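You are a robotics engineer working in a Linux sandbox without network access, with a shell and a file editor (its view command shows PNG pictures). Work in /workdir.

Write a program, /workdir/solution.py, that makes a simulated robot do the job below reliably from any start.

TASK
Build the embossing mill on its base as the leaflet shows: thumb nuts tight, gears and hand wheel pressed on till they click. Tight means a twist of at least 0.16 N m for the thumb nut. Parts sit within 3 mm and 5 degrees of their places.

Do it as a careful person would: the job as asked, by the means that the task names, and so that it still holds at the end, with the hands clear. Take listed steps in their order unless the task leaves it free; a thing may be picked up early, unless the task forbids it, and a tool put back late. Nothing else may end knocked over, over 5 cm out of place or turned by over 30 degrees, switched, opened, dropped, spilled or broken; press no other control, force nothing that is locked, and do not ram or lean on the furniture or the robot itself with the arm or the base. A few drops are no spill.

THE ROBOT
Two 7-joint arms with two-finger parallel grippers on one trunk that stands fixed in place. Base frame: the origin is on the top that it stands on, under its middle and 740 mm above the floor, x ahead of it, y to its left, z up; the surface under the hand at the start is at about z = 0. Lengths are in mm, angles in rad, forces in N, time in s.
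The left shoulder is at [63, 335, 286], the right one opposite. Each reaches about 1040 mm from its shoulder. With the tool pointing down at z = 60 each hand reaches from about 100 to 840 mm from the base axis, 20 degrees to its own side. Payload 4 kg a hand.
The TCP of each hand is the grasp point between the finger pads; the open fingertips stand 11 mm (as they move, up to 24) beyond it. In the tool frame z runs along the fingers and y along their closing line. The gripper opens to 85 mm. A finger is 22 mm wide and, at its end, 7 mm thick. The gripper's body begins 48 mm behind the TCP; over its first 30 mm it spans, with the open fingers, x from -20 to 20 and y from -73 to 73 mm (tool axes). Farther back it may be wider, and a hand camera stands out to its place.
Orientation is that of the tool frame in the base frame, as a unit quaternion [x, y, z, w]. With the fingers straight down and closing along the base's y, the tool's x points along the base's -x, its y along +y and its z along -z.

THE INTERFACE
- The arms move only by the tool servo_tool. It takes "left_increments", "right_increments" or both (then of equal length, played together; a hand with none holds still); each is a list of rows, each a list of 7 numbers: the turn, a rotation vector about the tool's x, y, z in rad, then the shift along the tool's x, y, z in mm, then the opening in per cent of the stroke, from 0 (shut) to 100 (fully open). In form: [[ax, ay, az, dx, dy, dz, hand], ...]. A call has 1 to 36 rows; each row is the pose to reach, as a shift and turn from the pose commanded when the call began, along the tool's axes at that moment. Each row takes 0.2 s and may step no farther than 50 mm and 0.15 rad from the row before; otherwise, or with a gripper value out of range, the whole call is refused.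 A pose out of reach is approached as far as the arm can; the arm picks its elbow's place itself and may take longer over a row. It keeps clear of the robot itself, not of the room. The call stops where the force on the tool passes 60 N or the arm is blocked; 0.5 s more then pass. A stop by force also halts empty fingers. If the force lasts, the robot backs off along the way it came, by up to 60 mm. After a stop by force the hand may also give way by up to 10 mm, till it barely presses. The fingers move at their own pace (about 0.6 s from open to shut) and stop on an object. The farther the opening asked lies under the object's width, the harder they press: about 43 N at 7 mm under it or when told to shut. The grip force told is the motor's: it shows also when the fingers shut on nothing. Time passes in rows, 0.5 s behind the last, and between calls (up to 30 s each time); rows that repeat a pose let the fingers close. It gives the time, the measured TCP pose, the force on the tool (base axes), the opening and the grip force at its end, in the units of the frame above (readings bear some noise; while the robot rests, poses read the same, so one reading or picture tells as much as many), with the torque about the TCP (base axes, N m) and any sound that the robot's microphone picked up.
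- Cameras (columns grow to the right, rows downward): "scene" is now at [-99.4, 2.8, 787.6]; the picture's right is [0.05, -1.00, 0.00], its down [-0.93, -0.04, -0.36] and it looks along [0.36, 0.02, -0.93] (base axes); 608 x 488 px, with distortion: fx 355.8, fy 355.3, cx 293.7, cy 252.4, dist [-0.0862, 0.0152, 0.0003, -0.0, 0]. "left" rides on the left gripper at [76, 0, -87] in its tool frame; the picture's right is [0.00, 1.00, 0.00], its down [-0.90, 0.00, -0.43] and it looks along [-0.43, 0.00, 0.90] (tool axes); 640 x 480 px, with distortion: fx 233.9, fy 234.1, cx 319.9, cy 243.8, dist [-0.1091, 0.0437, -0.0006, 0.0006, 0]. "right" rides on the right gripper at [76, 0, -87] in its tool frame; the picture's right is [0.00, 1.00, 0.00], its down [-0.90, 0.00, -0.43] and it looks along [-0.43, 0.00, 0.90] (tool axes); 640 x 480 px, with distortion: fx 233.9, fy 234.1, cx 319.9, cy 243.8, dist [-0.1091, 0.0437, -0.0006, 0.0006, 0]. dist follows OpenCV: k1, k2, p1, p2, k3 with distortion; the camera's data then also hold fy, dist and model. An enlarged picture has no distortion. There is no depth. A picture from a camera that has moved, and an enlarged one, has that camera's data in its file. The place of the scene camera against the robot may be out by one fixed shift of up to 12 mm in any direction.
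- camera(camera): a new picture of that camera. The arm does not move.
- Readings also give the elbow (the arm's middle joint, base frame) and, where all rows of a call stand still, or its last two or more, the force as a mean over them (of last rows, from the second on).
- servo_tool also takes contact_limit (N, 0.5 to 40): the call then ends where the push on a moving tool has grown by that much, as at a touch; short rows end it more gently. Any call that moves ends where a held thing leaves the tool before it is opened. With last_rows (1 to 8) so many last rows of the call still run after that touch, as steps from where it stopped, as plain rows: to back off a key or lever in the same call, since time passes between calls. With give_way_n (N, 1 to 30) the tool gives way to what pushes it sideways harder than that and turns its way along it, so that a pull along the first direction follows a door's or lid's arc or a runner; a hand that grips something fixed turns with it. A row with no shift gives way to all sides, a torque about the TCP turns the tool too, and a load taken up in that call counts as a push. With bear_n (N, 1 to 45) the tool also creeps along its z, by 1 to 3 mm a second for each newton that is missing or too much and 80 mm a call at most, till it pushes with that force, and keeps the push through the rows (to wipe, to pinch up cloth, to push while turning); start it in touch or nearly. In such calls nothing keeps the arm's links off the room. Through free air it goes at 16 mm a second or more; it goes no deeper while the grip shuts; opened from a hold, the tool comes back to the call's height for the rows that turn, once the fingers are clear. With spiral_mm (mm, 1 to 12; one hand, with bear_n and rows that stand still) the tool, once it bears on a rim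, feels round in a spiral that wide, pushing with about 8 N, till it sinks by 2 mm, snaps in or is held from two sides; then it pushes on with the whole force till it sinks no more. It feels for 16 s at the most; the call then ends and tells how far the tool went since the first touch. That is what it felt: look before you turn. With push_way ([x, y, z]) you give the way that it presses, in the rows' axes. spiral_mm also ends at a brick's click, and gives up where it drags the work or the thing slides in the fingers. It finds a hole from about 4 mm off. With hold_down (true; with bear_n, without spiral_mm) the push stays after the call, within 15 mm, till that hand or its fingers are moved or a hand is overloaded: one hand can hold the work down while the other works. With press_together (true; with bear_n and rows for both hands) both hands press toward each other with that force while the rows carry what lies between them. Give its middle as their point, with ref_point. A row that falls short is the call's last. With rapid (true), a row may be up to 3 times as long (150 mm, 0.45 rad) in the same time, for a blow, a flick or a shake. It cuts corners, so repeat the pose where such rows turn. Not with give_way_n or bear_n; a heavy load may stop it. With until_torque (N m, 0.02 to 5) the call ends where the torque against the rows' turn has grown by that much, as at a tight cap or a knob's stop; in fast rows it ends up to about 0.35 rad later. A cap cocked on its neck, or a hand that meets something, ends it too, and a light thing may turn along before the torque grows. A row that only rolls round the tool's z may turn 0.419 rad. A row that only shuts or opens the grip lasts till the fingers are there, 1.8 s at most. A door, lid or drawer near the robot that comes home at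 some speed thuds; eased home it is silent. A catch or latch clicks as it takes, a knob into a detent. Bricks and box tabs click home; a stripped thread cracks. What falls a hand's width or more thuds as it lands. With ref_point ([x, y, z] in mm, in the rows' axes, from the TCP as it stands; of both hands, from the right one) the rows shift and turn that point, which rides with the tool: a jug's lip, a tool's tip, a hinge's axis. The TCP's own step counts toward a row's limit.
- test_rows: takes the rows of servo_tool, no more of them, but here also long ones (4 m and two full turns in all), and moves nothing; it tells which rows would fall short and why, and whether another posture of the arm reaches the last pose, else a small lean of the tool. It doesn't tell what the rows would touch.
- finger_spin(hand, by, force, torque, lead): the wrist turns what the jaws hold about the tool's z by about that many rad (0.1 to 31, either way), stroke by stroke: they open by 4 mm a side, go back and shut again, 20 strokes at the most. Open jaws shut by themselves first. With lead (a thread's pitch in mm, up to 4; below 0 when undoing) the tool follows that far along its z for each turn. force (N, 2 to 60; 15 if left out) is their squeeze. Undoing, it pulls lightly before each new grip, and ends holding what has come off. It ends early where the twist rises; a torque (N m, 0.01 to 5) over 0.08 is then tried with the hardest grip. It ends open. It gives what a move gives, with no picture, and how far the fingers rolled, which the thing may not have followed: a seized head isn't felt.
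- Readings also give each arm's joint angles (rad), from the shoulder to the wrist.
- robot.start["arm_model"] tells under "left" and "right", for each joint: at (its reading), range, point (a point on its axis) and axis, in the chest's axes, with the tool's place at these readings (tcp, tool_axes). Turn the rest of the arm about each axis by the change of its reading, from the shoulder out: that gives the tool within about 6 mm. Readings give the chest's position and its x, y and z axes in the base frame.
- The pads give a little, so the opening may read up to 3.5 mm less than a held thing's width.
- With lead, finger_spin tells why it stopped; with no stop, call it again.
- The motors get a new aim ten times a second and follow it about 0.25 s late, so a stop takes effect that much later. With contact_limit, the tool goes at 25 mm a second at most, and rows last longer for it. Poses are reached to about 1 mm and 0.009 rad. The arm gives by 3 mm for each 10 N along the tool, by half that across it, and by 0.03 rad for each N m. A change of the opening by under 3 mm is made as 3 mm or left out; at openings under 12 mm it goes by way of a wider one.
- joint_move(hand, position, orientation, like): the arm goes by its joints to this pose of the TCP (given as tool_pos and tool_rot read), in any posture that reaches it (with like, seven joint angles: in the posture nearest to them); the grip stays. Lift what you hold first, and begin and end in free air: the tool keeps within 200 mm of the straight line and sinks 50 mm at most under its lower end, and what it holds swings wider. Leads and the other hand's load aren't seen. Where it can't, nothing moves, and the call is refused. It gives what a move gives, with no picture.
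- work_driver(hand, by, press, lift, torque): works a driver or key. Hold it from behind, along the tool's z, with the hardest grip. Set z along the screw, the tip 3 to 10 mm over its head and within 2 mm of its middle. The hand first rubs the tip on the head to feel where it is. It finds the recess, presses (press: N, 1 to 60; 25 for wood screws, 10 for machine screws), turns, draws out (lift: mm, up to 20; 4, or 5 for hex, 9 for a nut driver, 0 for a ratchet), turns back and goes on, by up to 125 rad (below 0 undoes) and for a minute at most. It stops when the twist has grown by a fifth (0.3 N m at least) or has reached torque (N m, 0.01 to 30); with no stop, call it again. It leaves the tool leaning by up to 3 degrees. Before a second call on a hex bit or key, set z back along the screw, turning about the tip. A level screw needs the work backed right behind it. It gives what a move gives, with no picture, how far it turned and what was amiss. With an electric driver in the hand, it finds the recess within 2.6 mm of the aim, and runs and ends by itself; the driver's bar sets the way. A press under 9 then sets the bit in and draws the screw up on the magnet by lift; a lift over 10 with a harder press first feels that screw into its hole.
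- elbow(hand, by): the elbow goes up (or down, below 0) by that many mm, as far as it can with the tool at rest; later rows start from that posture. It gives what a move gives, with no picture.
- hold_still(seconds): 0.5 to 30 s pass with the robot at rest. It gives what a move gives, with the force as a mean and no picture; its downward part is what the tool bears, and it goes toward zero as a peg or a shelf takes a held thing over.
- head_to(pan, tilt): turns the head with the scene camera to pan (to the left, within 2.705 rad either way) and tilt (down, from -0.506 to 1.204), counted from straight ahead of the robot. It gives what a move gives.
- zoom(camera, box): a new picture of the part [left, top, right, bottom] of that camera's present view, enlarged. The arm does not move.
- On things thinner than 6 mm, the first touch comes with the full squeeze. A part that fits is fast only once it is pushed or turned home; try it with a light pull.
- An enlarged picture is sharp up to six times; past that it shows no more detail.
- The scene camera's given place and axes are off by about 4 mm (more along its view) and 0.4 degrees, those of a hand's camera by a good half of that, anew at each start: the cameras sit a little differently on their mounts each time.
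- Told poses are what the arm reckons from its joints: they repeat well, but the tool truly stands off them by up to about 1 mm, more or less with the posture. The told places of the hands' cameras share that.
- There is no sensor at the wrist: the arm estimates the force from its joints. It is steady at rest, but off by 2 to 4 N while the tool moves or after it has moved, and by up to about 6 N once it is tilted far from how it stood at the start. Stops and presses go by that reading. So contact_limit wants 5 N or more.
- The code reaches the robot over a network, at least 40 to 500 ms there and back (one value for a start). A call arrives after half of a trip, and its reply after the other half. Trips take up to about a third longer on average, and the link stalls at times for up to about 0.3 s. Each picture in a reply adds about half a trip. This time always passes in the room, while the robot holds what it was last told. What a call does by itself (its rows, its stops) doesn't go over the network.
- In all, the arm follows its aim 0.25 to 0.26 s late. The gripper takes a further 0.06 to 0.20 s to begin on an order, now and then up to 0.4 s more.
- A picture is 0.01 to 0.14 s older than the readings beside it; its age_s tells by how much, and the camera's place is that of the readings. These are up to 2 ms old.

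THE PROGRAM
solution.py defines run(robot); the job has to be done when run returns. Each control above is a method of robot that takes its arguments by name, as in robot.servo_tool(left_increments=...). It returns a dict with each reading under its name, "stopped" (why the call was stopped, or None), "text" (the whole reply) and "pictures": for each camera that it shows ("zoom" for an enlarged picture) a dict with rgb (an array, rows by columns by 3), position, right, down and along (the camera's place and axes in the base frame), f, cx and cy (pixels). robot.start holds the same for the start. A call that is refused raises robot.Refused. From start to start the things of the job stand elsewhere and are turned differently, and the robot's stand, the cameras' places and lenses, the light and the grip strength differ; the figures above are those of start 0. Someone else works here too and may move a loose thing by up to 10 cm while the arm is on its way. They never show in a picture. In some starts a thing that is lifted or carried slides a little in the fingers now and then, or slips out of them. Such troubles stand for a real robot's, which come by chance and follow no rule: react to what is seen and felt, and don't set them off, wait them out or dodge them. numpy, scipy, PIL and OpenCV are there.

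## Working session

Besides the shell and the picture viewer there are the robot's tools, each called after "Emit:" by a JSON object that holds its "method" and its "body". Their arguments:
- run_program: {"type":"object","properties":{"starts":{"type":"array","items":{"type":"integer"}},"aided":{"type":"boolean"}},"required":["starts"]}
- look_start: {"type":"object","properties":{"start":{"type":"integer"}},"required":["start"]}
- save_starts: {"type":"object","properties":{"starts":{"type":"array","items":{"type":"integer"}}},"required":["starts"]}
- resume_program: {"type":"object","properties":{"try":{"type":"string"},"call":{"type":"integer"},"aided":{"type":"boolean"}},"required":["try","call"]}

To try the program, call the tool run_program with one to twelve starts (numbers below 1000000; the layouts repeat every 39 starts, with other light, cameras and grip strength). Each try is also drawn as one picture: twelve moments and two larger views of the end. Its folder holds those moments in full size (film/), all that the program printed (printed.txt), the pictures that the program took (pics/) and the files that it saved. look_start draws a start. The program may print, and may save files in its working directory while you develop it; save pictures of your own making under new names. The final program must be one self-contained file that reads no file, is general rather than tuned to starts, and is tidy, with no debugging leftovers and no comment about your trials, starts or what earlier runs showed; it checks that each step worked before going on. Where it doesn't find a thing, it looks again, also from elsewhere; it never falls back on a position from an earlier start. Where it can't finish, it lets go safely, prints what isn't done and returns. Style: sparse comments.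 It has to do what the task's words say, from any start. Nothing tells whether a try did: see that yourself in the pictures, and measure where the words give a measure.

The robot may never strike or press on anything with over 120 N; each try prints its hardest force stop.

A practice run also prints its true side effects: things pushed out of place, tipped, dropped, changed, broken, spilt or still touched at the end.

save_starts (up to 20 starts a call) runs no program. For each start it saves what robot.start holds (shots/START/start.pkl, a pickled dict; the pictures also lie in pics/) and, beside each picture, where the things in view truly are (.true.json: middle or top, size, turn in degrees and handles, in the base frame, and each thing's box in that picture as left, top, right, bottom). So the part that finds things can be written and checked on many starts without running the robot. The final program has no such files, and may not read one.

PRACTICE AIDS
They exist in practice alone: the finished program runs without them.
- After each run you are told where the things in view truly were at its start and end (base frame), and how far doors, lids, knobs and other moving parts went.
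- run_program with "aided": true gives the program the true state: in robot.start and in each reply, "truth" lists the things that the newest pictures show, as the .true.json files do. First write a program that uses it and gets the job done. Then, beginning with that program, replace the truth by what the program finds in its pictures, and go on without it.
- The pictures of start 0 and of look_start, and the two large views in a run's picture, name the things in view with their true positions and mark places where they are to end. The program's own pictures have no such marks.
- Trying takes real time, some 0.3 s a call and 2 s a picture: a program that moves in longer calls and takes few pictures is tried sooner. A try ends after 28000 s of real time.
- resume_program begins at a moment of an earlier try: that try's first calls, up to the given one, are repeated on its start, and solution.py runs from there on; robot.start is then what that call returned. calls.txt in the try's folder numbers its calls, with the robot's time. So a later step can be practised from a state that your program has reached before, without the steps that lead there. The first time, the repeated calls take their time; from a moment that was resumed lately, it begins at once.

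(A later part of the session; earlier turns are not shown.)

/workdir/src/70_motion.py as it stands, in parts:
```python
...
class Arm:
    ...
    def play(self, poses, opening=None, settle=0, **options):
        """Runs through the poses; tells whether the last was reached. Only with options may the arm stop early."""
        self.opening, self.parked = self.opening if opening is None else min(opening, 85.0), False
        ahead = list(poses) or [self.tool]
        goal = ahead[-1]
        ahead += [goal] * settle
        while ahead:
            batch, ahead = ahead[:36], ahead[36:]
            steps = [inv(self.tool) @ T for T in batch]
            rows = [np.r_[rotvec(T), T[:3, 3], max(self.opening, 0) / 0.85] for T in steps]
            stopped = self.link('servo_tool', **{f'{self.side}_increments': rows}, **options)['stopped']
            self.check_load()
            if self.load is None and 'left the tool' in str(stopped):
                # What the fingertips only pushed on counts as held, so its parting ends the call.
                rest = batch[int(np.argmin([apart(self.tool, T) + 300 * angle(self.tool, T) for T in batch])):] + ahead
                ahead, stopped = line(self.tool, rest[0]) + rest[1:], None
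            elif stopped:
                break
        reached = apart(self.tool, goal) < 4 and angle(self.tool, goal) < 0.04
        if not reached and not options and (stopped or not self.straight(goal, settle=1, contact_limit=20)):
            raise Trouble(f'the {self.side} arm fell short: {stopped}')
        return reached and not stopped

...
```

Emit:
{"method": "run_program", "body": {"starts": [78,79,80,82,83,84,85,87,88,89,95,97]}}

```text
start 78: the program ran to its end; ended at 1681 s after 443 calls; force stops 0; side effects: none; picture: runs/035_start78/film.png
truly, at the start (base frame, mm): side cheek middle [375.0, -274.0, 20.0], turned -43.0 degrees; side cheek middle [155.0, 246.0, 20.0], turned 115.0 degrees; white bearing middle [68.0, -146.0, 20.0], turned 89.0 degrees; white bearing middle [-133.0, 101.0, 20.0], turned 152.0 degrees; black bearing middle [47.0, 138.0, 9.0], turned -31.0 degrees; black bearing middle [-68.0, -124.0, 9.0], turned -124.0 degrees; pressure pad middle [133.0, -14.0, 4.0], turned 80.0 degrees; pressure pad middle [-77.0, 157.0, 4.0], turned 51.0 degrees; feed table middle [244.0, 367.0, 28.0], turned 92.0 degrees; feed table middle [241.0, 96.0, 28.0], turned 118.0 degrees; plain roller middle [387.0, -80.0, 22.0], turned -121.0 degrees; patterned roller middle [422.0, -17.0, 22.0], turned -122.0 degrees; top bridge middle [553.0, -221.0, 16.0], turned 42.0 degrees; thumb nut middle [285.0, -370.0, 9.0], turned 45.0 degrees; thumb nut middle [167.0, -171.0, 9.0], turned 89.0 degrees; thumb nut middle [233.0, -258.0, 9.0], turned -68.0 degrees
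truly, at the end (base frame, mm): side cheek middle [224.0, -86.0, 34.0], turned -45.0 degrees; side cheek middle [324.0, -185.0, 34.0], turned 135.0 degrees; white bearing middle [224.0, -86.0, 74.0], turned 135.0 degrees; white bearing middle [323.0, -185.0, 74.0], turned 135.0 degrees; black bearing middle [224.0, -86.0, 103.0], turned -45.0 degrees; black bearing middle [323.0, -185.0, 103.0], turned -45.0 degrees; pressure pad middle [225.0, -86.0, 115.0], turned 135.0 degrees; pressure pad middle [323.0, -185.0, 115.0], turned -45.0 degrees; feed table middle [239.0, -172.0, 42.0], turned 135.0 degrees; feed table middle [309.0, -100.0, 42.0], turned 135.0 degrees; plain roller middle [283.0, -145.0, 54.0], turned -135.0 degrees; patterned roller middle [277.0, -139.0, 93.0], turned -135.0 degrees; top bridge middle [274.0, -136.0, 135.0], turned -45.0 degrees; thumb nut middle [345.0, -164.0, 137.0], turned 46.0 degrees; thumb nut middle [204.0, -107.0, 137.0], turned 89.0 degrees; thumb nut middle [246.0, -65.0, 137.0], turned -64.0 degrees
DONE 1798929864.56108 1798933049.483267

start 79: the program ran to its end; ended at 1740 s after 498 calls; force stops 0; side effects: none; picture: runs/035_start79/film.png
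truly, at the start (base frame, mm): side cheek middle [401.0, 342.0, 20.0], turned 137.0 degrees; side cheek middle [454.0, 460.0, 20.0], turned -28.0 degrees; white bearing middle [295.0, 595.0, 20.0], turned 116.0 degrees; white bearing middle [362.0, 451.0, 20.0], turned 90.0 degrees; black bearing middle [206.0, 206.0, 9.0], turned 156.0 degrees; black bearing middle [566.0, 452.0, 9.0], turned 140.0 degrees; pressure pad middle [246.0, 362.0, 4.0], turned 9.0 degrees; pressure pad middle [156.0, 466.0, 4.0], turned 93.0 degrees; feed table middle [490.0, 330.0, 28.0], turned -89.0 degrees; feed table middle [565.0, 573.0, 28.0], turned 122.0 degrees; plain roller middle [416.0, 124.0, 22.0], turned 178.0 degrees; patterned roller middle [488.0, 125.0, 22.0], turned 177.0 degrees; top bridge middle [410.0, -250.0, 16.0], turned 110.0 degrees; thumb nut middle [261.0, 241.0, 9.0], turned -91.0 degrees; thumb nut middle [227.0, -9.0, 9.0], turned 135.0 degrees; thumb nut middle [424.0, -48.0, 9.0], turned -177.0 degrees
truly, at the end (base frame, mm): side cheek middle [299.0, 40.0, 34.0], turned 90.0 degrees; side cheek middle [299.0, 181.0, 34.0], turned -90.0 degrees; white bearing middle [299.0, 40.0, 74.0], turned 90.0 degrees; white bearing middle [299.0, 181.0, 74.0], turned 90.0 degrees; black bearing middle [299.0, 40.0, 103.0], turned 90.0 degrees; black bearing middle [298.0, 181.0, 103.0], turned 90.0 degrees; pressure pad middle [297.0, 180.0, 115.0], turned 90.0 degrees; pressure pad middle [299.0, 40.0, 115.0], turned 90.0 degrees; feed table middle [248.0, 110.0, 42.0], turned -90.0 degrees; feed table middle [348.0, 110.0, 42.0], turned 90.0 degrees; plain roller middle [299.0, 97.0, 54.0], turned -180.0 degrees; patterned roller middle [299.0, 106.0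, 93.0], turned -179.0 degrees; top bridge middle [298.0, 110.0, 135.0], turned 90.0 degrees; thumb nut middle [268.0, 40.0, 137.0], turned -92.0 degrees; thumb nut middle [268.0, 180.0, 137.0], turned 139.0 degrees; thumb nut middle [328.0, 180.0, 137.0], turned -179.0 degrees
DONE 1798929863.6315618 1798933071.887361

start 80: the program ran to its end; ended at 1509 s after 432 calls; force stops 0; side effects: none; picture: runs/035_start80/film.png
truly, at the start (base frame, mm): side cheek middle [448.0, 270.0, 20.0], turned -179.0 degrees; side cheek middle [267.0, -37.0, 20.0], turned 106.0 degrees; white bearing middle [193.0, 249.0, 20.0], turned -45.0 degrees; white bearing middle [100.0, 140.0, 20.0], turned -43.0 degrees; black bearing middle [114.0, 30.0, 9.0], turned 2.0 degrees; black bearing middle [224.0, 39.0, 9.0], turned -56.0 degrees; pressure pad middle [304.0, 239.0, 4.0], turned 68.0 degrees; pressure pad middle [223.0, 144.0, 4.0], turned -50.0 degrees; feed table middle [500.0, 50.0, 28.0], turned -89.0 degrees; feed table middle [390.0, -2.0, 28.0], turned 179.0 degrees; plain roller middle [415.0, -223.0, 22.0], turned -165.0 degrees; patterned roller middle [485.0, -202.0, 22.0], turned -167.0 degrees; top bridge middle [555.0, -557.0, 16.0], turned 135.0 degrees; thumb nut middle [243.0, -306.0, 9.0], turned -1.0 degrees; thumb nut middle [264.0, -360.0, 9.0], turned -170.0 degrees; thumb nut middle [326.0, -351.0, 9.0], turned 17.0 degrees
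truly, at the end (base frame, mm): side cheek middle [298.0, -260.0, 34.0], turned -90.0 degrees; side cheek middle [299.0, -119.0, 34.0], turned 90.0 degrees; white bearing middle [298.0, -259.0, 74.0], turned -90.0 degrees; white bearing middle [299.0, -119.0, 74.0], turned -90.0 degrees; black bearing middle [298.0, -259.0, 103.0], turned -90.0 degrees; black bearing middle [298.0, -119.0, 103.0], turned -90.0 degrees; pressure pad middle [297.0, -120.0, 115.0], turned 90.0 degrees; pressure pad middle [299.0, -260.0, 115.0], turned -90.0 degrees; feed table middle [248.0, -190.0, 42.0], turned 90.0 degrees; feed table middle [348.0, -189.0, 42.0], turned 90.0 degrees; plain roller middle [298.0, -203.0, 54.0], turned 180.0 degrees; patterned roller middle [298.0, -194.0, 93.0], turned -179.0 degrees; top bridge middle [299.0, -189.0, 135.0], turned 90.0 degrees; thumb nut middle [328.0, -260.0, 137.0], turned 1.0 degrees; thumb nut middle [268.0, -260.0, 137.0], turned -169.0 degrees; thumb nut middle [268.0, -120.0, 137.0], turned 20.0 degrees
DONE 1798929902.1889968 1798932917.6397734

start 82: the program ran to its end; ended at 1522 s after 393 calls; force stops 0; side effects: none; picture: runs/035_start82/film.png
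truly, at the start (base frame, mm): side cheek middle [290.0, 300.0, 20.0], turned -158.0 degrees; side cheek middle [408.0, 500.0, 20.0], turned -50.0 degrees; white bearing middle [41.0, 155.0, 20.0], turned 81.0 degrees; white bearing middle [397.0, 437.0, 20.0], turned 88.0 degrees; black bearing middle [553.0, 434.0, 9.0], turned -18.0 degrees; black bearing middle [200.0, 384.0, 9.0], turned 60.0 degrees; pressure pad middle [433.0, 366.0, 4.0], turned 63.0 degrees; pressure pad middle [134.0, 219.0, 4.0], turned -61.0 degrees; feed table middle [492.0, 182.0, 28.0], turned -83.0 degrees; feed table middle [312.0, 162.0, 28.0], turned -90.0 degrees; plain roller middle [425.0, 1.0, 22.0], turned -179.0 degrees; patterned roller middle [497.0, 5.0, 22.0], turned 179.0 degrees; top bridge middle [493.0, -342.0, 16.0], turned -7.0 degrees; thumb nut middle [476.0, -148.0, 9.0], turned -82.0 degrees; thumb nut middle [478.0, -448.0, 9.0], turned 120.0 degrees; thumb nut middle [365.0, -167.0, 9.0], turned 175.0 degrees
truly, at the end (base frame, mm): side cheek middle [298.0, -60.0, 34.0], turned -90.0 degrees; side cheek middle [298.0, 81.0, 34.0], turned -90.0 degrees; white bearing middle [298.0, -59.0, 74.0], turned 90.0 degrees; white bearing middle [298.0, 81.0, 74.0], turned 90.0 degrees; black bearing middle [298.0, 81.0, 103.0], turned -90.0 degrees; black bearing middle [298.0, -59.0, 103.0], turned 90.0 degrees; pressure pad middle [299.0, 80.0, 115.0], turned 90.0 degrees; pressure pad middle [298.0, -59.0, 115.0], turned -90.0 degrees; feed table middle [248.0, 10.0, 42.0], turned -90.0 degrees; feed table middle [348.0, 11.0, 42.0], turned -90.0 degrees; plain roller middle [298.0, -3.0, 54.0], turned -179.0 degrees; patterned roller middle [298.0,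 6.0, 93.0], turned -180.0 degrees; top bridge middle [298.0, 10.0, 135.0], turned -90.0 degrees; thumb nut middle [268.0, -60.0, 137.0], turned -80.0 degrees; thumb nut middle [268.0, 80.0, 137.0], turned 122.0 degrees; thumb nut middle [328.0, 80.0, 137.0], turned 176.0 degrees
DONE 1798929908.909841 1798933104.8405077

start 83: the program ran to its end; ended at 1447 s after 398 calls; force stops 0; side effects: none; picture: runs/035_start83/film.png
truly, at the start (base frame, mm): side cheek middle [156.0, 52.0, 20.0], turned 3.0 degrees; side cheek middle [98.0, 198.0, 20.0], turned 22.0 degrees; white bearing middle [133.0, -70.0, 20.0], turned -9.0 degrees; white bearing middle [380.0, 299.0, 20.0], turned 78.0 degrees; black bearing middle [564.0, 339.0, 9.0], turned -76.0 degrees; black bearing middle [206.0, 152.0, 9.0], turned -34.0 degrees; pressure pad middle [214.0, 298.0, 4.0], turned -124.0 degrees; pressure pad middle [491.0, 175.0, 4.0], turned 58.0 degrees; feed table middle [326.0, 419.0, 28.0], turned 139.0 degrees; feed table middle [366.0, 190.0, 28.0], turned -14.0 degrees; plain roller middle [359.0, -114.0, 22.0], turned 179.0 degrees; patterned roller middle [431.0, -113.0, 22.0], turned 177.0 degrees; top bridge middle [453.0, -444.0, 16.0], turned 102.0 degrees; thumb nut middle [376.0, -255.0, 9.0], turned 78.0 degrees; thumb nut middle [223.0, -262.0, 9.0], turned 90.0 degrees; thumb nut middle [354.0, -493.0, 9.0], turned 140.0 degrees
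truly, at the end (base frame, mm): side cheek middle [248.0, 31.0, 34.0], turned 90.0 degrees; side cheek middle [248.0, -110.0, 34.0], turned 90.0 degrees; white bearing middle [248.0, 31.0, 74.0], turned -90.0 degrees; white bearing middle [249.0, -110.0, 74.0], turned 90.0 degrees; black bearing middle [248.0, 31.0, 103.0], turned -90.0 degrees; black bearing middle [249.0, -109.0, 103.0], turned -90.0 degrees; pressure pad middle [248.0, -110.0, 115.0], turned -90.0 degrees; pressure pad middle [248.0, 31.0, 115.0], turned 90.0 degrees; feed table middle [199.0, -40.0, 42.0], turned 90.0 degrees; feed table middle [298.0, -40.0, 42.0], turned -90.0 degrees; plain roller middle [248.0, -53.0, 54.0], turned -177.0 degrees; patterned roller middle [248.0, -44.0, 93.0], turned -179.0 degrees; top bridge middle [248.0, -40.0, 135.0], turned 91.0 degrees; thumb nut middle [278.0, 30.0, 137.0], turned 83.0 degrees; thumb nut middle [278.0, -110.0, 137.0], turned -91.0 degrees; thumb nut middle [218.0, 30.0, 137.0], turned 148.0 degrees
DONE 1798929828.7103379 1798932780.6503453

start 84: the program ran to its end; ended at 1386 s after 396 calls; force stops 0; side effects: mill gear1 is still touched; pressed on wallx- with the arm or base; picture: runs/035_start84/film.png
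truly, at the start (base frame, mm): side cheek middle [166.0, -199.0, 20.0], turned 118.0 degrees; side cheek middle [610.0, 119.0, 20.0], turned 175.0 degrees; white bearing middle [95.0, -34.0, 20.0], turned -13.0 degrees; white bearing middle [205.0, -2.0, 20.0], turned 71.0 degrees; black bearing middle [158.0, 146.0, 9.0], turned -160.0 degrees; black bearing middle [433.0, 76.0, 9.0], turned -70.0 degrees; pressure pad middle [523.0, 112.0, 4.0], turned 27.0 degrees; pressure pad middle [327.0, 16.0, 4.0], turned -5.0 degrees; feed table middle [510.0, -21.0, 28.0], turned -88.0 degrees; feed table middle [553.0, 247.0, 28.0], turned -162.0 degrees; plain roller middle [437.0, -204.0, 22.0], turned -175.0 degrees; patterned roller middle [509.0, -195.0, 22.0], turned -177.0 degrees; top bridge middle [496.0, -603.0, 16.0], turned 2.0 degrees; thumb nut middle [465.0, -406.0, 9.0], turned -117.0 degrees; thumb nut middle [316.0, -464.0, 9.0], turned 79.0 degrees; thumb nut middle [448.0, -354.0, 9.0], turned -138.0 degrees
truly, at the end (base frame, mm): side cheek middle [298.0, -120.0, 34.0], turned 90.0 degrees; side cheek middle [298.0, -260.0, 34.0], turned 90.0 degrees; white bearing middle [298.0, -260.0, 74.0], turned -90.0 degrees; white bearing middle [299.0, -120.0, 74.0], turned 90.0 degrees; black bearing middle [298.0, -261.0, 103.0], turned 90.0 degrees; black bearing middle [299.0, -120.0, 103.0], turned -90.0 degrees; pressure pad middle [298.0, -120.0, 115.0], turned 90.0 degrees; pressure pad middle [298.0, -259.0, 115.0], turned -90.0 degrees; feed table middle [248.0, -189.0, 42.0], turned -90.0 degrees; feed table middle [348.0, -190.0, 42.0], turned 90.0 degrees; plain roller middle [298.0, -204.0, 54.0], turned -180.0 degrees; patterned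 roller middle [298.0, -197.0, 93.0], turned 180.0 degrees; top bridge middle [298.0, -191.0, 135.0], turned 90.0 degrees; thumb nut middle [328.0, -260.0, 137.0], turned -115.0 degrees; thumb nut middle [268.0, -120.0, 137.0], turned 80.0 degrees; thumb nut middle [328.0, -120.0, 137.0], turned -135.0 degrees
EXC  "solution.py", line 2238, in fit
    raise Hopeless(f'the {kind.name} could not be fitted')
<run_path>.Hopeless: the yellow gear could not be fitted
 1798929828.8131814 1798932454.4459434

start 85: the program ran to its end; ended at 1516 s after 411 calls; force stops 0; side effects: none; picture: runs/035_start85/film.png
truly, at the start (base frame, mm): side cheek middle [117.0, 52.0, 20.0], turned 82.0 degrees; side cheek middle [86.0, -131.0, 20.0], turned 39.0 degrees; white bearing middle [167.0, 226.0, 20.0], turned -6.0 degrees; white bearing middle [387.0, 133.0, 20.0], turned -87.0 degrees; black bearing middle [197.0, -83.0, 9.0], turned 108.0 degrees; black bearing middle [336.0, 6.0, 9.0], turned -44.0 degrees; pressure pad middle [546.0, 99.0, 4.0], turned 104.0 degrees; pressure pad middle [417.0, 42.0, 4.0], turned 151.0 degrees; feed table middle [401.0, 256.0, 28.0], turned 125.0 degrees; feed table middle [595.0, 197.0, 28.0], turned -103.0 degrees; plain roller middle [421.0, -178.0, 22.0], turned -163.0 degrees; patterned roller middle [489.0, -153.0, 22.0], turned -164.0 degrees; top bridge middle [475.0, -439.0, 16.0], turned -93.0 degrees; thumb nut middle [390.0, -639.0, 9.0], turned 6.0 degrees; thumb nut middle [178.0, -258.0, 9.0], turned -171.0 degrees; thumb nut middle [294.0, -487.0, 9.0], turned -147.0 degrees
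truly, at the end (base frame, mm): side cheek middle [298.0, -260.0, 34.0], turned 90.0 degrees; side cheek middle [298.0, -119.0, 34.0], turned 90.0 degrees; white bearing middle [298.0, -260.0, 74.0], turned -90.0 degrees; white bearing middle [298.0, -119.0, 74.0], turned -90.0 degrees; black bearing middle [298.0, -119.0, 103.0], turned 90.0 degrees; black bearing middle [298.0, -259.0, 103.0], turned -90.0 degrees; pressure pad middle [299.0, -259.0, 115.0], turned 90.0 degrees; pressure pad middle [298.0, -120.0, 115.0], turned 90.0 degrees; feed table middle [248.0, -190.0, 42.0], turned 90.0 degrees; feed table middle [348.0, -190.0, 42.0], turned -90.0 degrees; plain roller middle [298.0, -203.0, 54.0], turned 180.0 degrees; patterned roller middle [298.0, -194.0, 93.0], turned -180.0 degrees; top bridge middle [298.0, -189.0, 135.0], turned -90.0 degrees; thumb nut middle [328.0, -120.0, 137.0], turned 6.0 degrees; thumb nut middle [328.0, -260.0, 137.0], turned -168.0 degrees; thumb nut middle [268.0, -120.0, 137.0], turned -146.0 degrees
DONE 1798929832.648913 1798932940.5014293

start 87: the program ran to its end; ended at 1530 s after 467 calls; force stops 0; side effects: none; picture: runs/035_start87/film.png
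truly, at the start (base frame, mm): side cheek middle [208.0, 72.0, 20.0], turned -86.0 degrees; side cheek middle [174.0, -9.0, 20.0], turned -23.0 degrees; white bearing middle [401.0, 123.0, 20.0], turned -80.0 degrees; white bearing middle [269.0, 222.0, 20.0], turned -76.0 degrees; black bearing middle [417.0, 432.0, 9.0], turned -98.0 degrees; black bearing middle [397.0, 358.0, 9.0], turned -122.0 degrees; pressure pad middle [452.0, 68.0, 4.0], turned -87.0 degrees; pressure pad middle [225.0, 281.0, 4.0], turned -102.0 degrees; feed table middle [644.0, 229.0, 28.0], turned 90.0 degrees; feed table middle [403.0, 242.0, 28.0], turned 119.0 degrees; plain roller middle [437.0, -104.0, 22.0], turned -175.0 degrees; patterned roller middle [509.0, -95.0, 22.0], turned -177.0 degrees; top bridge middle [165.0, -560.0, 16.0], turned 0.0 degrees; thumb nut middle [342.0, -334.0, 9.0], turned 35.0 degrees; thumb nut middle [284.0, -360.0, 9.0], turned -177.0 degrees; thumb nut middle [512.0, -495.0, 9.0], turned -155.0 degrees
truly, at the end (base frame, mm): side cheek middle [299.0, -160.0, 34.0], turned -90.0 degrees; side cheek middle [298.0, -19.0, 34.0], turned -90.0 degrees; white bearing middle [298.0, -19.0, 74.0], turned -90.0 degrees; white bearing middle [299.0, -160.0, 74.0], turned -90.0 degrees; black bearing middle [299.0, -160.0, 103.0], turned -90.0 degrees; black bearing middle [298.0, -19.0, 103.0], turned -90.0 degrees; pressure pad middle [298.0, -20.0, 115.0], turned -89.0 degrees; pressure pad middle [299.0, -160.0, 115.0], turned -90.0 degrees; feed table middle [248.0, -90.0, 42.0], turned 90.0 degrees; feed table middle [348.0, -89.0, 42.0], turned 89.0 degrees; plain roller middle [298.0, -103.0, 54.0], turned -180.0 degrees; patterned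 roller middle [298.0, -94.0, 93.0], turned -179.0 degrees; top bridge middle [298.0, -90.0, 135.0], turned 90.0 degrees; thumb nut middle [328.0, -160.0, 137.0], turned 35.0 degrees; thumb nut middle [268.0, -160.0, 137.0], turned -175.0 degrees; thumb nut middle [328.0, -20.0, 137.0], turned -156.0 degrees
DONE 1798929829.3211908 1798933049.5362318

start 88: the program ran to its end; ended at 1753 s after 507 calls; force stops 0; side effects: none; picture: runs/035_start88/film.png
truly, at the start (base frame, mm): side cheek middle [245.0, -62.0, 20.0], turned 20.0 degrees; side cheek middle [427.0, 595.0, 20.0], turned -98.0 degrees; white bearing middle [195.0, 544.0, 20.0], turned -94.0 degrees; white bearing middle [171.0, 216.0, 20.0], turned 97.0 degrees; black bearing middle [252.0, 296.0, 9.0], turned -31.0 degrees; black bearing middle [361.0, 280.0, 9.0], turned 48.0 degrees; pressure pad middle [226.0, 404.0, 4.0], turned 65.0 degrees; pressure pad middle [349.0, 421.0, 4.0], turned 135.0 degrees; feed table middle [488.0, 318.0, 28.0], turned -86.0 degrees; feed table middle [601.0, 450.0, 28.0], turned -38.0 degrees; plain roller middle [415.0, 76.0, 22.0], turned -164.0 degrees; patterned roller middle [484.0, 98.0, 22.0], turned -166.0 degrees; top bridge middle [429.0, -223.0, 16.0], turned -122.0 degrees; thumb nut middle [93.0, -233.0, 9.0], turned -144.0 degrees; thumb nut middle [146.0, 111.0, 9.0], turned -58.0 degrees; thumb nut middle [514.0, -32.0, 9.0], turned -146.0 degrees
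truly, at the end (base frame, mm): side cheek middle [299.0, 40.0, 34.0], turned 90.0 degrees; side cheek middle [298.0, 181.0, 34.0], turned -90.0 degrees; white bearing middle [299.0, 40.0, 74.0], turned -90.0 degrees; white bearing middle [299.0, 181.0, 74.0], turned 90.0 degrees; black bearing middle [299.0, 41.0, 103.0], turned -90.0 degrees; black bearing middle [299.0, 181.0, 103.0], turned 90.0 degrees; pressure pad middle [298.0, 41.0, 115.0], turned 90.0 degrees; pressure pad middle [298.0, 181.0, 115.0], turned 90.0 degrees; feed table middle [348.0, 110.0, 42.0], turned -90.0 degrees; feed table middle [248.0, 110.0, 42.0], turned -90.0 degrees; plain roller middle [299.0, 97.0, 54.0], turned -179.0 degrees; patterned roller middle [299.0, 106.0, 93.0], turned -179.0 degrees; top bridge middle [298.0, 109.0, 135.0], turned -90.0 degrees; thumb nut middle [328.0, 40.0, 137.0], turned -144.0 degrees; thumb nut middle [268.0, 40.0, 137.0], turned -54.0 degrees; thumb nut middle [328.0, 180.0, 137.0], turned -143.0 degrees
DONE 1798929905.902539 1798933214.7932496

start 89: the program ran to its end; ended at 1691 s after 426 calls; force stops 0; side effects: none; picture: runs/035_start89/film.png
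truly, at the start (base frame, mm): side cheek middle [440.0, 222.0, 20.0], turned 88.0 degrees; side cheek middle [329.0, 270.0, 20.0], turned -57.0 degrees; white bearing middle [159.0, 214.0, 20.0], turned -44.0 degrees; white bearing middle [540.0, 506.0, 20.0], turned 72.0 degrees; black bearing middle [225.0, -20.0, 9.0], turned 110.0 degrees; black bearing middle [188.0, 504.0, 9.0], turned 111.0 degrees; pressure pad middle [277.0, 490.0, 4.0], turned -1.0 degrees; pressure pad middle [370.0, 401.0, 4.0], turned -164.0 degrees; feed table middle [472.0, 339.0, 28.0], turned -92.0 degrees; feed table middle [642.0, 433.0, 28.0], turned -3.0 degrees; plain roller middle [420.0, 84.0, 22.0], turned 179.0 degrees; patterned roller middle [492.0, 86.0, 22.0], turned 177.0 degrees; top bridge middle [443.0, -171.0, 16.0], turned -59.0 degrees; thumb nut middle [295.0, -82.0, 9.0], turned -112.0 degrees; thumb nut middle [184.0, -182.0, 9.0], turned 76.0 degrees; thumb nut middle [323.0, -7.0, 9.0], turned 72.0 degrees
truly, at the end (base frame, mm): side cheek middle [298.0, 40.0, 34.0], turned 90.0 degrees; side cheek middle [298.0, 181.0, 34.0], turned -90.0 degrees; white bearing middle [299.0, 40.0, 74.0], turned -90.0 degrees; white bearing middle [299.0, 181.0, 74.0], turned 90.0 degrees; black bearing middle [299.0, 40.0, 103.0], turned 90.0 degrees; black bearing middle [298.0, 181.0, 103.0], turned 90.0 degrees; pressure pad middle [298.0, 40.0, 115.0], turned -90.0 degrees; pressure pad middle [297.0, 180.0, 115.0], turned -90.0 degrees; feed table middle [348.0, 111.0, 42.0], turned -90.0 degrees; feed table middle [248.0, 110.0, 42.0], turned -90.0 degrees; plain roller middle [298.0, 97.0, 54.0], turned -180.0 degrees; patterned roller middle [299.0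, 106.0, 93.0], turned -179.0 degrees; top bridge middle [298.0, 110.0, 135.0], turned -90.0 degrees; thumb nut middle [328.0, 40.0, 137.0], turned -107.0 degrees; thumb nut middle [328.0, 180.0, 137.0], turned 77.0 degrees; thumb nut middle [268.0, 40.0, 137.0], turned 72.0 degrees
DONE 1798929904.4393485 1798933178.0844884

start 95: the program ran to its end; ended at 1713 s after 488 calls; force stops 0; side effects: none; picture: runs/035_start95/film.png
truly, at the start (base frame, mm): side cheek middle [197.0, -59.0, 20.0], turned 6.0 degrees; side cheek middle [149.0, 90.0, 20.0], turned -100.0 degrees; white bearing middle [188.0, 453.0, 20.0], turned 83.0 degrees; white bearing middle [412.0, 471.0, 20.0], turned 25.0 degrees; black bearing middle [315.0, 201.0, 9.0], turned 28.0 degrees; black bearing middle [385.0, 168.0, 9.0], turned -2.0 degrees; pressure pad middle [292.0, 342.0, 4.0], turned -51.0 degrees; pressure pad middle [238.0, 182.0, 4.0], turned 166.0 degrees; feed table middle [553.0, 436.0, 28.0], turned 24.0 degrees; feed table middle [408.0, 352.0, 28.0], turned 6.0 degrees; plain roller middle [432.0, 1.0, 22.0], turned -173.0 degrees; patterned roller middle [504.0, 13.0, 22.0], turned -174.0 degrees; top bridge middle [527.0, -367.0, 16.0], turned 40.0 degrees; thumb nut middle [198.0, -161.0, 9.0], turned 80.0 degrees; thumb nut middle [380.0, -264.0, 9.0], turned -35.0 degrees; thumb nut middle [307.0, -155.0, 9.0], turned -67.0 degrees
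truly, at the end (base frame, mm): side cheek middle [298.0, 81.0, 34.0], turned 90.0 degrees; side cheek middle [298.0, -60.0, 34.0], turned -90.0 degrees; white bearing middle [298.0, -60.0, 74.0], turned 90.0 degrees; white bearing middle [298.0, 81.0, 74.0], turned 90.0 degrees; black bearing middle [298.0, -59.0, 103.0], turned 90.0 degrees; black bearing middle [298.0, 81.0, 103.0], turned 90.0 degrees; pressure pad middle [298.0, -59.0, 115.0], turned -90.0 degrees; pressure pad middle [298.0, 81.0, 115.0], turned 90.0 degrees; feed table middle [348.0, 10.0, 42.0], turned 90.0 degrees; feed table middle [248.0, 10.0, 42.0], turned -90.0 degrees; plain roller middle [298.0, -3.0, 54.0], turned 0.0 degrees; patterned roller middle [298.0, 6.0, 93.0], turned -179.0 degrees; top bridge middle [298.0, 10.0, 135.0], turned 90.0 degrees; thumb nut middle [328.0, -60.0, 137.0], turned 80.0 degrees; thumb nut middle [328.0, 80.0, 137.0], turned -34.0 degrees; thumb nut middle [268.0, 80.0, 137.0], turned -67.0 degrees
DONE 1798929868.3575525 1798933106.3266022

start 97: the program ran to its end; ended at 1724 s after 534 calls; force stops 0; side effects: none; picture: runs/035_start97/film.png
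truly, at the start (base frame, mm): side cheek middle [227.0, 181.0, 20.0], turned -179.0 degrees; side cheek middle [163.0, 423.0, 20.0], turned 38.0 degrees; white bearing middle [37.0, 187.0, 20.0], turned 153.0 degrees; white bearing middle [264.0, 326.0, 20.0], turned 83.0 degrees; black bearing middle [339.0, 122.0, 9.0], turned -33.0 degrees; black bearing middle [113.0, -60.0, 9.0], turned 21.0 degrees; pressure pad middle [374.0, 284.0, 4.0], turned 68.0 degrees; pressure pad middle [494.0, 243.0, 4.0], turned -59.0 degrees; feed table middle [423.0, 117.0, 28.0], turned -82.0 degrees; feed table middle [551.0, 409.0, 28.0], turned 14.0 degrees; plain roller middle [369.0, -69.0, 22.0], turned -180.0 degrees; patterned roller middle [442.0, -66.0, 22.0], turned 179.0 degrees; top bridge middle [542.0, -370.0, 16.0], turned 169.0 degrees; thumb nut middle [239.0, -150.0, 9.0], turned 127.0 degrees; thumb nut middle [85.0, -222.0, 9.0], turned 119.0 degrees; thumb nut middle [199.0, -543.0, 9.0], turned 83.0 degrees
truly, at the end (base frame, mm): side cheek middle [248.0, 31.0, 34.0], turned -90.0 degrees; side cheek middle [248.0, -110.0, 34.0], turned 90.0 degrees; white bearing middle [248.0, -110.0, 74.0], turned 90.0 degrees; white bearing middle [248.0, 31.0, 74.0], turned 90.0 degrees; black bearing middle [248.0, -110.0, 103.0], turned -90.0 degrees; black bearing middle [248.0, 31.0, 103.0], turned 90.0 degrees; pressure pad middle [248.0, -110.0, 115.0], turned 90.0 degrees; pressure pad middle [248.0, 30.0, 115.0], turned -90.0 degrees; feed table middle [298.0, -40.0, 42.0], turned -90.0 degrees; feed table middle [198.0, -41.0, 42.0], turned -90.0 degrees; plain roller middle [248.0, -53.0, 54.0], turned 180.0 degrees; patterned roller middle [248.0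, -44.0, 93.0], turned -180.0 degrees; top bridge middle [248.0, -40.0, 135.0], turned -90.0 degrees; thumb nut middle [218.0, -110.0, 137.0], turned -7.0 degrees; thumb nut middle [278.0, -110.0, 137.0], turned 124.0 degrees; thumb nut middle [218.0, 30.0, 137.0], turned 82.0 degrees
DONE 1798929864.7415 1798933077.1569414
```

```bash
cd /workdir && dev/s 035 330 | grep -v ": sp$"
```

```text
## 035_start78
  4 side c@76: RELOC
  8 patter@161: SL169(0.52 3,-3,-2d)
  15 thumb@284: sp OFF301[0.84, 1.12, 0.32, 5.79, 0.41, 0.6] [301 SQUARE [ -7.25  -7.27  29.26 -67.9  163.]
  16 thumb@313: OFF327[0.82, 0.81, 0.15, 5.76, -0.16, 0.49] [327 SQUARE [   1.09    1.92   30.37  105.07 ]
  19 blue @380: [387 fingers did not close on blue gear]
## 035_start79
  2 feed t@45: SL52(0.8 8,0,-0d)
  10 black@169: sp OFF186[0.91, -2.0, 0.19, -0.42, -1.07, -0.74]
  12 press@202: [202 SEARCH] sp
  14 thumb@269: [316 fingers did not close on thumb nut]
  17 thumb@393: sp OFF415[0.84, 0.21, -1.3, 6.43, 0.47, 0.36] [415 SQUARE [  1.09   2.55  29.61 121.89 121.]
## 035_start80
  5 plain @96: OFF112[0.64, 2.38, -0.39, -2.1, -0.73, 0.0]
  6 white @112: [119 left fingers] sp OFF147[0.79, 2.0, -1.24, -0.34, 0.54, -0.09]
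  12 press@230: sp sp
  15 thumb@283: OFF298[0.85, 0.51, -0.35, 5.82, -0.28, 0.15] [298 SQUARE [  -0.88   -9.41   29.22 -101.13 ] OFF310[0.87, 1.22, -2.14, -0.79, 0.74, -0.28]
  17 thumb@331: sp OFF349[0.81, 0.18, -1.73, 7.25, 0.46, -0.4] [349 SQUARE [   3.82    0.79   30.19 -179.17 ] OFF361[0.85, 0.76, -2.64, -0.6, 0.11, -0.51]
## 035_start82
  2 feed t@44: SL51(0.72 7,1,-0d)
  5 plain @93: OFF108[0.64, -0.07, 0.18, -3.04, 1.14, 0.0]
  10 black@172: sp sp
  19 blue @340: SL350(0.47 -8,8,-5d) sp sp
## 035_start83
  13 top b@222: sp OFF239[0.62, -0.5, 0.52, 2.54, -0.03, 0.08]
  17 thumb@298: OFF313[0.87, 0.11, 0.56, 5.96, -0.54, 0.43] [313 SQUARE [  -0.19    2.56   31.22  105.12 ]
## 035_start84
  5 plain @96: OFF111[0.68, -0.74, 1.36, -3.08, 1.3, -0.0]
  7 white @126: RELOC sp
  8 patter@155: SL162(0.62 0,4,-2d)
  16 thumb@290: sp OFF311[0.8, -0.32, 1.11, 2.52, -1.41, 0.02]
  18 yello@330: [330 SEARCH] [366 LEAN r: 121 N] [366 right arm fell short: stopped in row 30 ] [368 LEAN r: 124 N] [368 right arm fell short: stopped in row 2 (] [370 LEAN r: 140 N] [370 right arm fell short: stopped in row 2 (] [372 LEAN r: 154 N] [372 right arm fell short: stopped in row 2 (] [374 right arm fell short: stopped 
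## 035_start85
  5 plain @94: OFF110[0.71, 0.15, 1.46, -2.93, 0.99, 0.0]
  8 patter@142: SL150(0.57 2,-5,1d)
  13 top b@226: sp sp
  17 thumb@305: OFF321[0.89, 0.12, 0.74, 6.58, -0.32, -0.01] [321 SQUARE [  -0.46   -4.04   29.06 -121.95 ]
  18 yello@333: SL342(0.49 1,-1,1d) sp
## 035_start87
  8 patter@137: SL144(0.51 -1,2,-2d)
  10 black@167: [172 something is in way of fingers at black ] sp
  12 press@216: OFF233[0.84, 0.77, -0.13, 1.12, -0.02, 0.72]
  13 top b@233: [233 SEARCH]
  17 thumb@354: OFF369[0.87, -1.08, 0.14, 6.33, -0.51, -0.32] [369 SQUARE [   3.39   -1.69   30.81 -176.29 ]
## 035_start88
  4 side c@81: [87 fingers did not close on side cheek] sp
  5 plain @116: RELOC
  7 white @167: [167 SEARCH]
  15 thumb@335: OFF350[0.84, -1.15, -0.24, 5.83, 0.63, -0.43] [350 SQUARE [  4.01   1.94  31.12 176.21  23.]
  16 thumb@362: OFF377[0.86, -0.08, -1.28, 6.89, 0.34, -0.57] [377 SQUARE [  0.85   4.19  31.37 132.27 101.]
  17 thumb@390: [390 SEARCH] OFF422[0.88, -0.2, 0.1, 7.52, -0.62, 0.05] [422 SQUARE [   3.13   -3.22   30.57 -150.88 ]
## 035_start89
  7 white @125: sp OFF143[0.9, -2.42, 0.07, 0.2, 0.24, -0.15]
  10 black@173: [173 SEARCH] sp
  17 thumb@329: OFF344[0.87, -0.51, 0.59, 7.22, -0.2, -0.21] [344 SQUARE [   3.03  -13.54   31.26 -131.75 ]
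## 035_start95
  3 side c@59: [66 fingers did not close on side cheek] sp
  5 plain @116: OFF131[0.66, 0.32, 1.54, -3.3, 1.11, 0.0]
  7 white @146: [146 SEARCH]
  17 thumb@363: [368 left arm fell short: None] [385 right arm fell short: None] OFF399[0.81, 0.63, 0.31, 8.04, 0.12, -0.31] [399 SQUARE [   8.73   -3.41   28.62 -159.75 ]
## 035_start97
  0 way@31: RELOC
  1 feed t@44: SL53(0.76 -0,5,-0d)
  3 side c@74: [80 something is in way of fingers at side c]
  4 side c@108: [108 SEARCH]
  15 thumb@342: OFF357[0.84, -0.89, -0.39, 6.37, -0.39, -0.48] [357 SQUARE [  4.39   1.06  30.38 179.19  -0.]
  16 thumb@369: [378 left fingers] OFF405[0.84, -0.81, -0.56, 6.73, 0.28, -0.4] [405 SQUARE [  2.72   2.91  30.52 157.    65.]
  17 thumb@417: RELOC SL427(0.51 1,-2,-0d) SL429(0.77 2,-1,-9d) sp OFF451[0.87, 0.16, -0.66, 7.03, 0.17, 0.19] [451 SQUARE [  0.28  13.71  15.42  69.8   69.]
```

```bash
cd /workdir && awk '/===== 18/,0' runs/035_start84/log.txt | grep -v '] zoom' | sed -e 's/np.float64//g; s/array//g; s/  */ /g; s/servo_tool/sv/' | cut -c1-300 | head -60
```

```text
[330 1297s r2476] ===== 18 yellow gear
[330 1297s r2476] PRINT SEARCH
[331 1302s r2481] sv right 19 {} [524.4, -330.9, 794.8] gap 38.4 F [1.8, 0.5, -2.8] err [-2.1 -2.2 1. 0.1 -0.2 -0.3] 
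[337 1302s r2489] update 1 [('blue gear', 190.4, -285.9, 6.0, 12, 'r0t0', 1.72)]
[338 1306s r2493] sv left 1 {'contact_limit': 40} [526.3, 330.8, 791.1] gap 85.2 F [1.6, -2.0, 1.6] err [-0.9 3.9 -3.4 -0.5 0.2 0. ] 
[339 1311s r2497] sv left 22 {} [199.7, -108.7, 252.8] gap 85.2 F [1.7, 1.9, 1.1] err [-3.3 -0.8 1.3 -0.4 0.2 0.2] 
[340 1311s r2498] update 1 [('blue gear', 190.5, -286.8, 6.0, 12, 'r0t0', 1.76)]
[342 1312s r2501] sv left 3 {} [245.0, -109.1, 253.0] gap 85.2 F [0.3, 1.3, 3.2] err [-3. -1. 1.3 -0.5 0.3 0.2] 
[344 1314s r2503] sv left 4 {} [177.3, -69.6, 253.5] gap 85.2 F [2.1, 1.2, 1.0] err [-3.1 -1.2 2. -0.8 0.3 0.2] 
[346 1316s r2505] sv left 4 {} [177.2, -147.6, 251.6] gap 85.2 F [2.2, 4.1, 0.9] err [-2.8 -1.1 1.8 -0.5 0.3 0.2] 
[347 1316s r2508] trace yellow gear 4 [] (2s)
[348 1326s r2516] sv left 36 {} [246.5, -344.8, 216.5] gap 85.2 F [0.2, 3.6, -1.5] err [-3.3 -1.3 2.8 -0.3 0.4 0.2] 
[349 1328s r2519] sv left 5 {} [242.6, -372.2, 223.5] gap 85.2 F [-0.3, 3.6, -0.2] err [-2.7 -1.4 4.1 -0.5 0.2 0.2] 
[350 1328s r2520] update 3 [('blue gear', 189.6, -285.7, 6.2, 12, 'r0t0', 1.79), ('hand wheel', 80.5, -517.4, 20.1, -28, 'r0t0', 1.63), ('yellow gear', 174.8, -527.3, 6.0, 20, 'r0t0', 1.53)]
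[352 1330s r2523] sv left 3 {} [287.6, -372.0, 222.9] gap 85.2 F [-1.8, 3.3, 0.2] err [-2.7 -1. 3.4 -0.5 0.2 0.2] 
[354 1331s r2525] sv left 4 {} [220.4, -332.8, 224.2] gap 85.2 F [-1.0, 2.3, -1.6] err [-2.5 -0.8 3.9 -0.5 0.2 0.2] 
[356 1333s r2527] sv left 3 {} [265.1, -333.6, 222.8] gap 85.2 F [2.0, 2.8, -0.3] err [-2.5 -1. 3.1 -0.5 0.2 0.2] 
[357 1333s r2535] trace yellow gear 4 [(174.9, -527.0, 6.5, 'r0t0', 1.62)] (7s)
[357 1333s r2537] choose ('yellow gear', 'right', 5.17, 'grasp', ([ 1.74, -3.02, 25.67, -151.1 , 87.24, 13.29]), 'tilt', 10, 'open', 56.4, 'rel', 0.0, ([ 0., -83., 94.])) (2.2s)
[358 1346s r2547] sv left 26 {} [526.4, 327.9, 795.6] gap 85.2 F [0.0, -2.0, 0.4] err [-1.4 4.2 -3.1 -0.7 0.4 0. ] 
[359 1348s r2548] sv right 1 {'contact_limit': 40} [524.4, -330.5, 794.6] gap 56.4 F [1.9, 0.5, -2.1] err [-2.1 -1.8 0.8 0.1 -0.2 -0.3] 
[360 1353s r2553] sv right 24 {} [176.8, -529.9, 111.4] gap 56.4 F [2.6, 1.2, -0.8] err [-0.3 0.9 -0.8 0.1 -0. -0. ] 
[361 1353s r2556] update 4 [('yellow gear', 176.6, -525.7, 8.2, 20, 'r0t0', 1.62), ('hand wheel', 82.1, -515.4, 20.5, 76, 'r0t0', 1.6)]
[361 1353s r2557] choose ('yellow gear', 'right', 3.38, 'grasp', ([ 0.86, -3.23, 25.58, -137.82, 105.75, 11.68]), 'tilt', 10, 'open', 56.4, 'rel', 0.0, ([ 0., -83., 94.])) (1.6s)
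[362 1357s r2560] sv right 2 {} [178.5, -528.4, 44.2] gap 56.4 F [1.1, -1.1, -0.9] err [-0.6 1. -0.4 -0.1 -0.2 -0.3] 
[363 1358s r2561] sv right 1 {'contact_limit': 9} [178.5, -528.8, 28.1] gap 56.4 F [2.1, 0.2, 1.2] err [-0.7 0.7 -0.1 -0.2 -0.3 -0.1] 
[364 1359s r2563] sv right 1 {'contact_limit': 40} [179.6, -528.9, 28.2] gap 39.2 F [2.5, 1.0, 1.7] err [ 0.4 0.6 0. 0. 0.1 -0.1] 
[365 1359s r2564] sight_load 0.96 moved [-1.18 -0.59 1.67] [0.02 0.59 0.01] at [-1.22 -0.47 21.54]
[366 1369s r2579] PRINT LEAN r: 121 N
[366 1369s r2579] sv right 36 {} [256.9, -345.5, 90.2] gap 39.2 F [1.6, 1.5, -1.5] err [0. 0. 0. 0. 0. 0.] STOP stopped in row 30 (right hand): the arm was blocked (upper arm on something outside); the commanded pose is now the measured one 
[366 1369s r2579] text: right joints allow a turn about the tool's z of: [4.538, -3.316] | the right upper arm leant on something, up to 125 N | hardest press of base, trunk or arm so far: 121 N | stops so far: 1 | stopped in row 30 (right hand): the arm was blocked (upper arm on something outside);
[366 1369s r2579] PRINT the right arm fell short: stopped in row 30 (right hand): the arm was blocked (upper arm on something outside); the commanded pose is now the measured one; trying again
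[367 1369s r2580] sight_load 0.94 moved [1.17 0.87 0.64] [ 0.03 -0.1 0.12] at [-0.05 0.4 22.18]
[368 1370s r2582] PRINT LEAN r: 124 N
[368 1370s r2582] sv right 2 {} [257.2, -343.5, 94.8] gap 39.2 F [1.0, 2.5, -2.7] err [ 0. 0. 0. 0. 0. -0.] STOP stopped in row 2 (right hand): the arm was blocked (upper arm on something outside); the commanded pose is now the measured one 
[368 1370s r2582] text: right joints allow a turn about the tool's z of: [4.538, -3.316] | the right upper arm leant on something, up to 127 N | hardest press of base, trunk or arm so far: 124 N | stops so far: 2 | stopped in row 2 (right hand): the arm was blocked (upper arm on something outside); 
[368 1370s r2582] PRINT the right arm fell short: stopped in row 2 (right hand): the arm was blocked (upper arm on something outside); the commanded pose is now the measured one; trying again
[369 1370s r2583] sight_load 0.95 moved [-0.33 -0.37 0.07] [ 0.03 -0.09 -0.14] at [-0.38 0.02 22.25]
[370 1371s r2585] PRINT LEAN r: 140 N
[370 1371s r2585] sv right 2 {} [256.2, -338.5, 106.2] gap 39.2 F [0.8, -0.2, -3.2] err [ 0. 0. 0. 0. -0. 0.] STOP stopped in row 2 (right hand): the arm was blocked (upper arm on something outside); the commanded pose is now the measured one 
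[370 1371s r2585] text: right joints allow a turn about the tool's z of: [4.538, -3.316] | the right upper arm leant on something, up to 144 N | hardest press of base, trunk or arm so far: 140 N | stops so far: 3 | stopped in row 2 (right hand): the arm was blocked (upper arm on something outside); 
[370 1371s r2585] PRINT the right arm fell short: stopped in row 2 (right hand): the arm was blocked (upper arm on something outside); the commanded pose is now the measured one; trying again
[371 1371s r2586] sight_load 0.94 moved [ 0.3 -0.02 -0.07] [0.08 0.09 0.05] at [-0.07 0. 22.18]
[372 1373s r2588] PRINT LEAN r: 154 N
[372 1373s r2588] sv right 2 {} [257.2, -334.3, 117.0] gap 39.2 F [0.2, 0.1, -3.2] err [ 0. 0. 0. 0. -0. 0.] STOP stopped in row 2 (right hand): the arm was blocked (upper arm on something outside); the commanded pose is now the measured one 
[372 1373s r2588] text: right joints allow a turn about the tool's z of: [4.538, -3.316] | the right upper arm leant on something, up to 159 N | hardest press of base, trunk or arm so far: 154 N | stops so far: 4 | stopped in row 2 (right hand): the arm was blocked (upper arm on something outside); 
[372 1373s r2588] PRINT the right arm fell short: stopped in row 2 (right hand): the arm was blocked (upper arm on something outside); the commanded pose is now the measured one; trying again
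[373 1373s r2589] sight_load 0.95 moved [0.24 0.35 0.04] [-0.01 -0.01 0.03] at [ 0.16 0.35 22.22]
[374 1374s r2592] sv right 2 {} [259.6, -334.6, 118.3] gap 39.2 F [0.6, 1.2, -2.8] err [ 0. 0. 0. 0. -0. 0.] STOP stopped in row 2 (right hand): the arm was blocked (upper arm on something outside); the commanded pose is now the measured one 
[374 1374s r2592] text: right joints allow a turn about the tool's z of: [4.538, -3.316] | the right upper arm leant on something, up to 103 N | hardest press of base, trunk or arm so far: 154 N | stops so far: 5 | stopped in row 2 (right hand): the arm was blocked (upper arm on something outside); 
[374 1374s r2592] PRINT the right arm fell short: stopped in row 2 (right hand): the arm was blocked (upper arm on something outside); the commanded pose is now the measured one; trying again
[375 1374s r2593] sight_load 0.94 moved [-0.74 -0.09 -0.05] [-0. -0.03 -0.04] at [-0.58 0.25 22.17]
[376 1375s r2595] sv right 2 {} [261.1, -333.7, 119.4] gap 39.2 F [0.5, 0.6, -2.8] err [ 0. 0. 0. 0. 0. -0.] STOP stopped in row 2 (right hand): the arm was blocked (upper arm on something outside); the commanded pose is now the measured one 
[376 1375s r2595] text: right joints allow a turn about the tool's z of: [4.712, -3.316] | the right upper arm leant on something, up to 97 N | hardest press of base, trunk or arm so far: 154 N | stops so far: 6 | stopped in row 2 (right hand): the arm was blocked (upper arm on something outside); t
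[376 1375s r2595] PRINT the right arm fell short: stopped in row 2 (right hand): the arm was blocked (upper arm on something outside); the commanded pose is now the measured one; trying again
[377 1375s r2596] sight_load 0.94 moved [ 0.49 -0.23 0.08] [-0.03 0.05 0.05] at [-0.09 0.03 22.25]
[378 1376s r2597] sv right 2 {} [262.8, -332.6, 121.1] gap 39.2 F [0.5, -1.0, -2.6] err [ 0. 0. 0. -0. 0. 0.] STOP stopped in row 2 (right hand): the arm was blocked (upper arm on something outside); the commanded pose is now the measured one 
[378 1376s r2597] text: right joints allow a turn about the tool's z of: [4.712, -3.316] | the right upper arm leant on something, up to 95 N | hardest press of base, trunk or arm so far: 154 N | stops so far: 7 | stopped in row 2 (right hand): the arm was blocked (upper arm on something outside); t
[378 1376s r2597] PRINT the right arm fell short: stopped in row 2 (right hand): the arm was blocked (upper arm on something outside); the commanded pose is now the measured one; trying again
[379 1376s r2598] sight_load 0.95 moved [-0.32 0.05 -0.23] [-0.03 -0.02 -0. ] at [-0.41 0.07 22.02]
```

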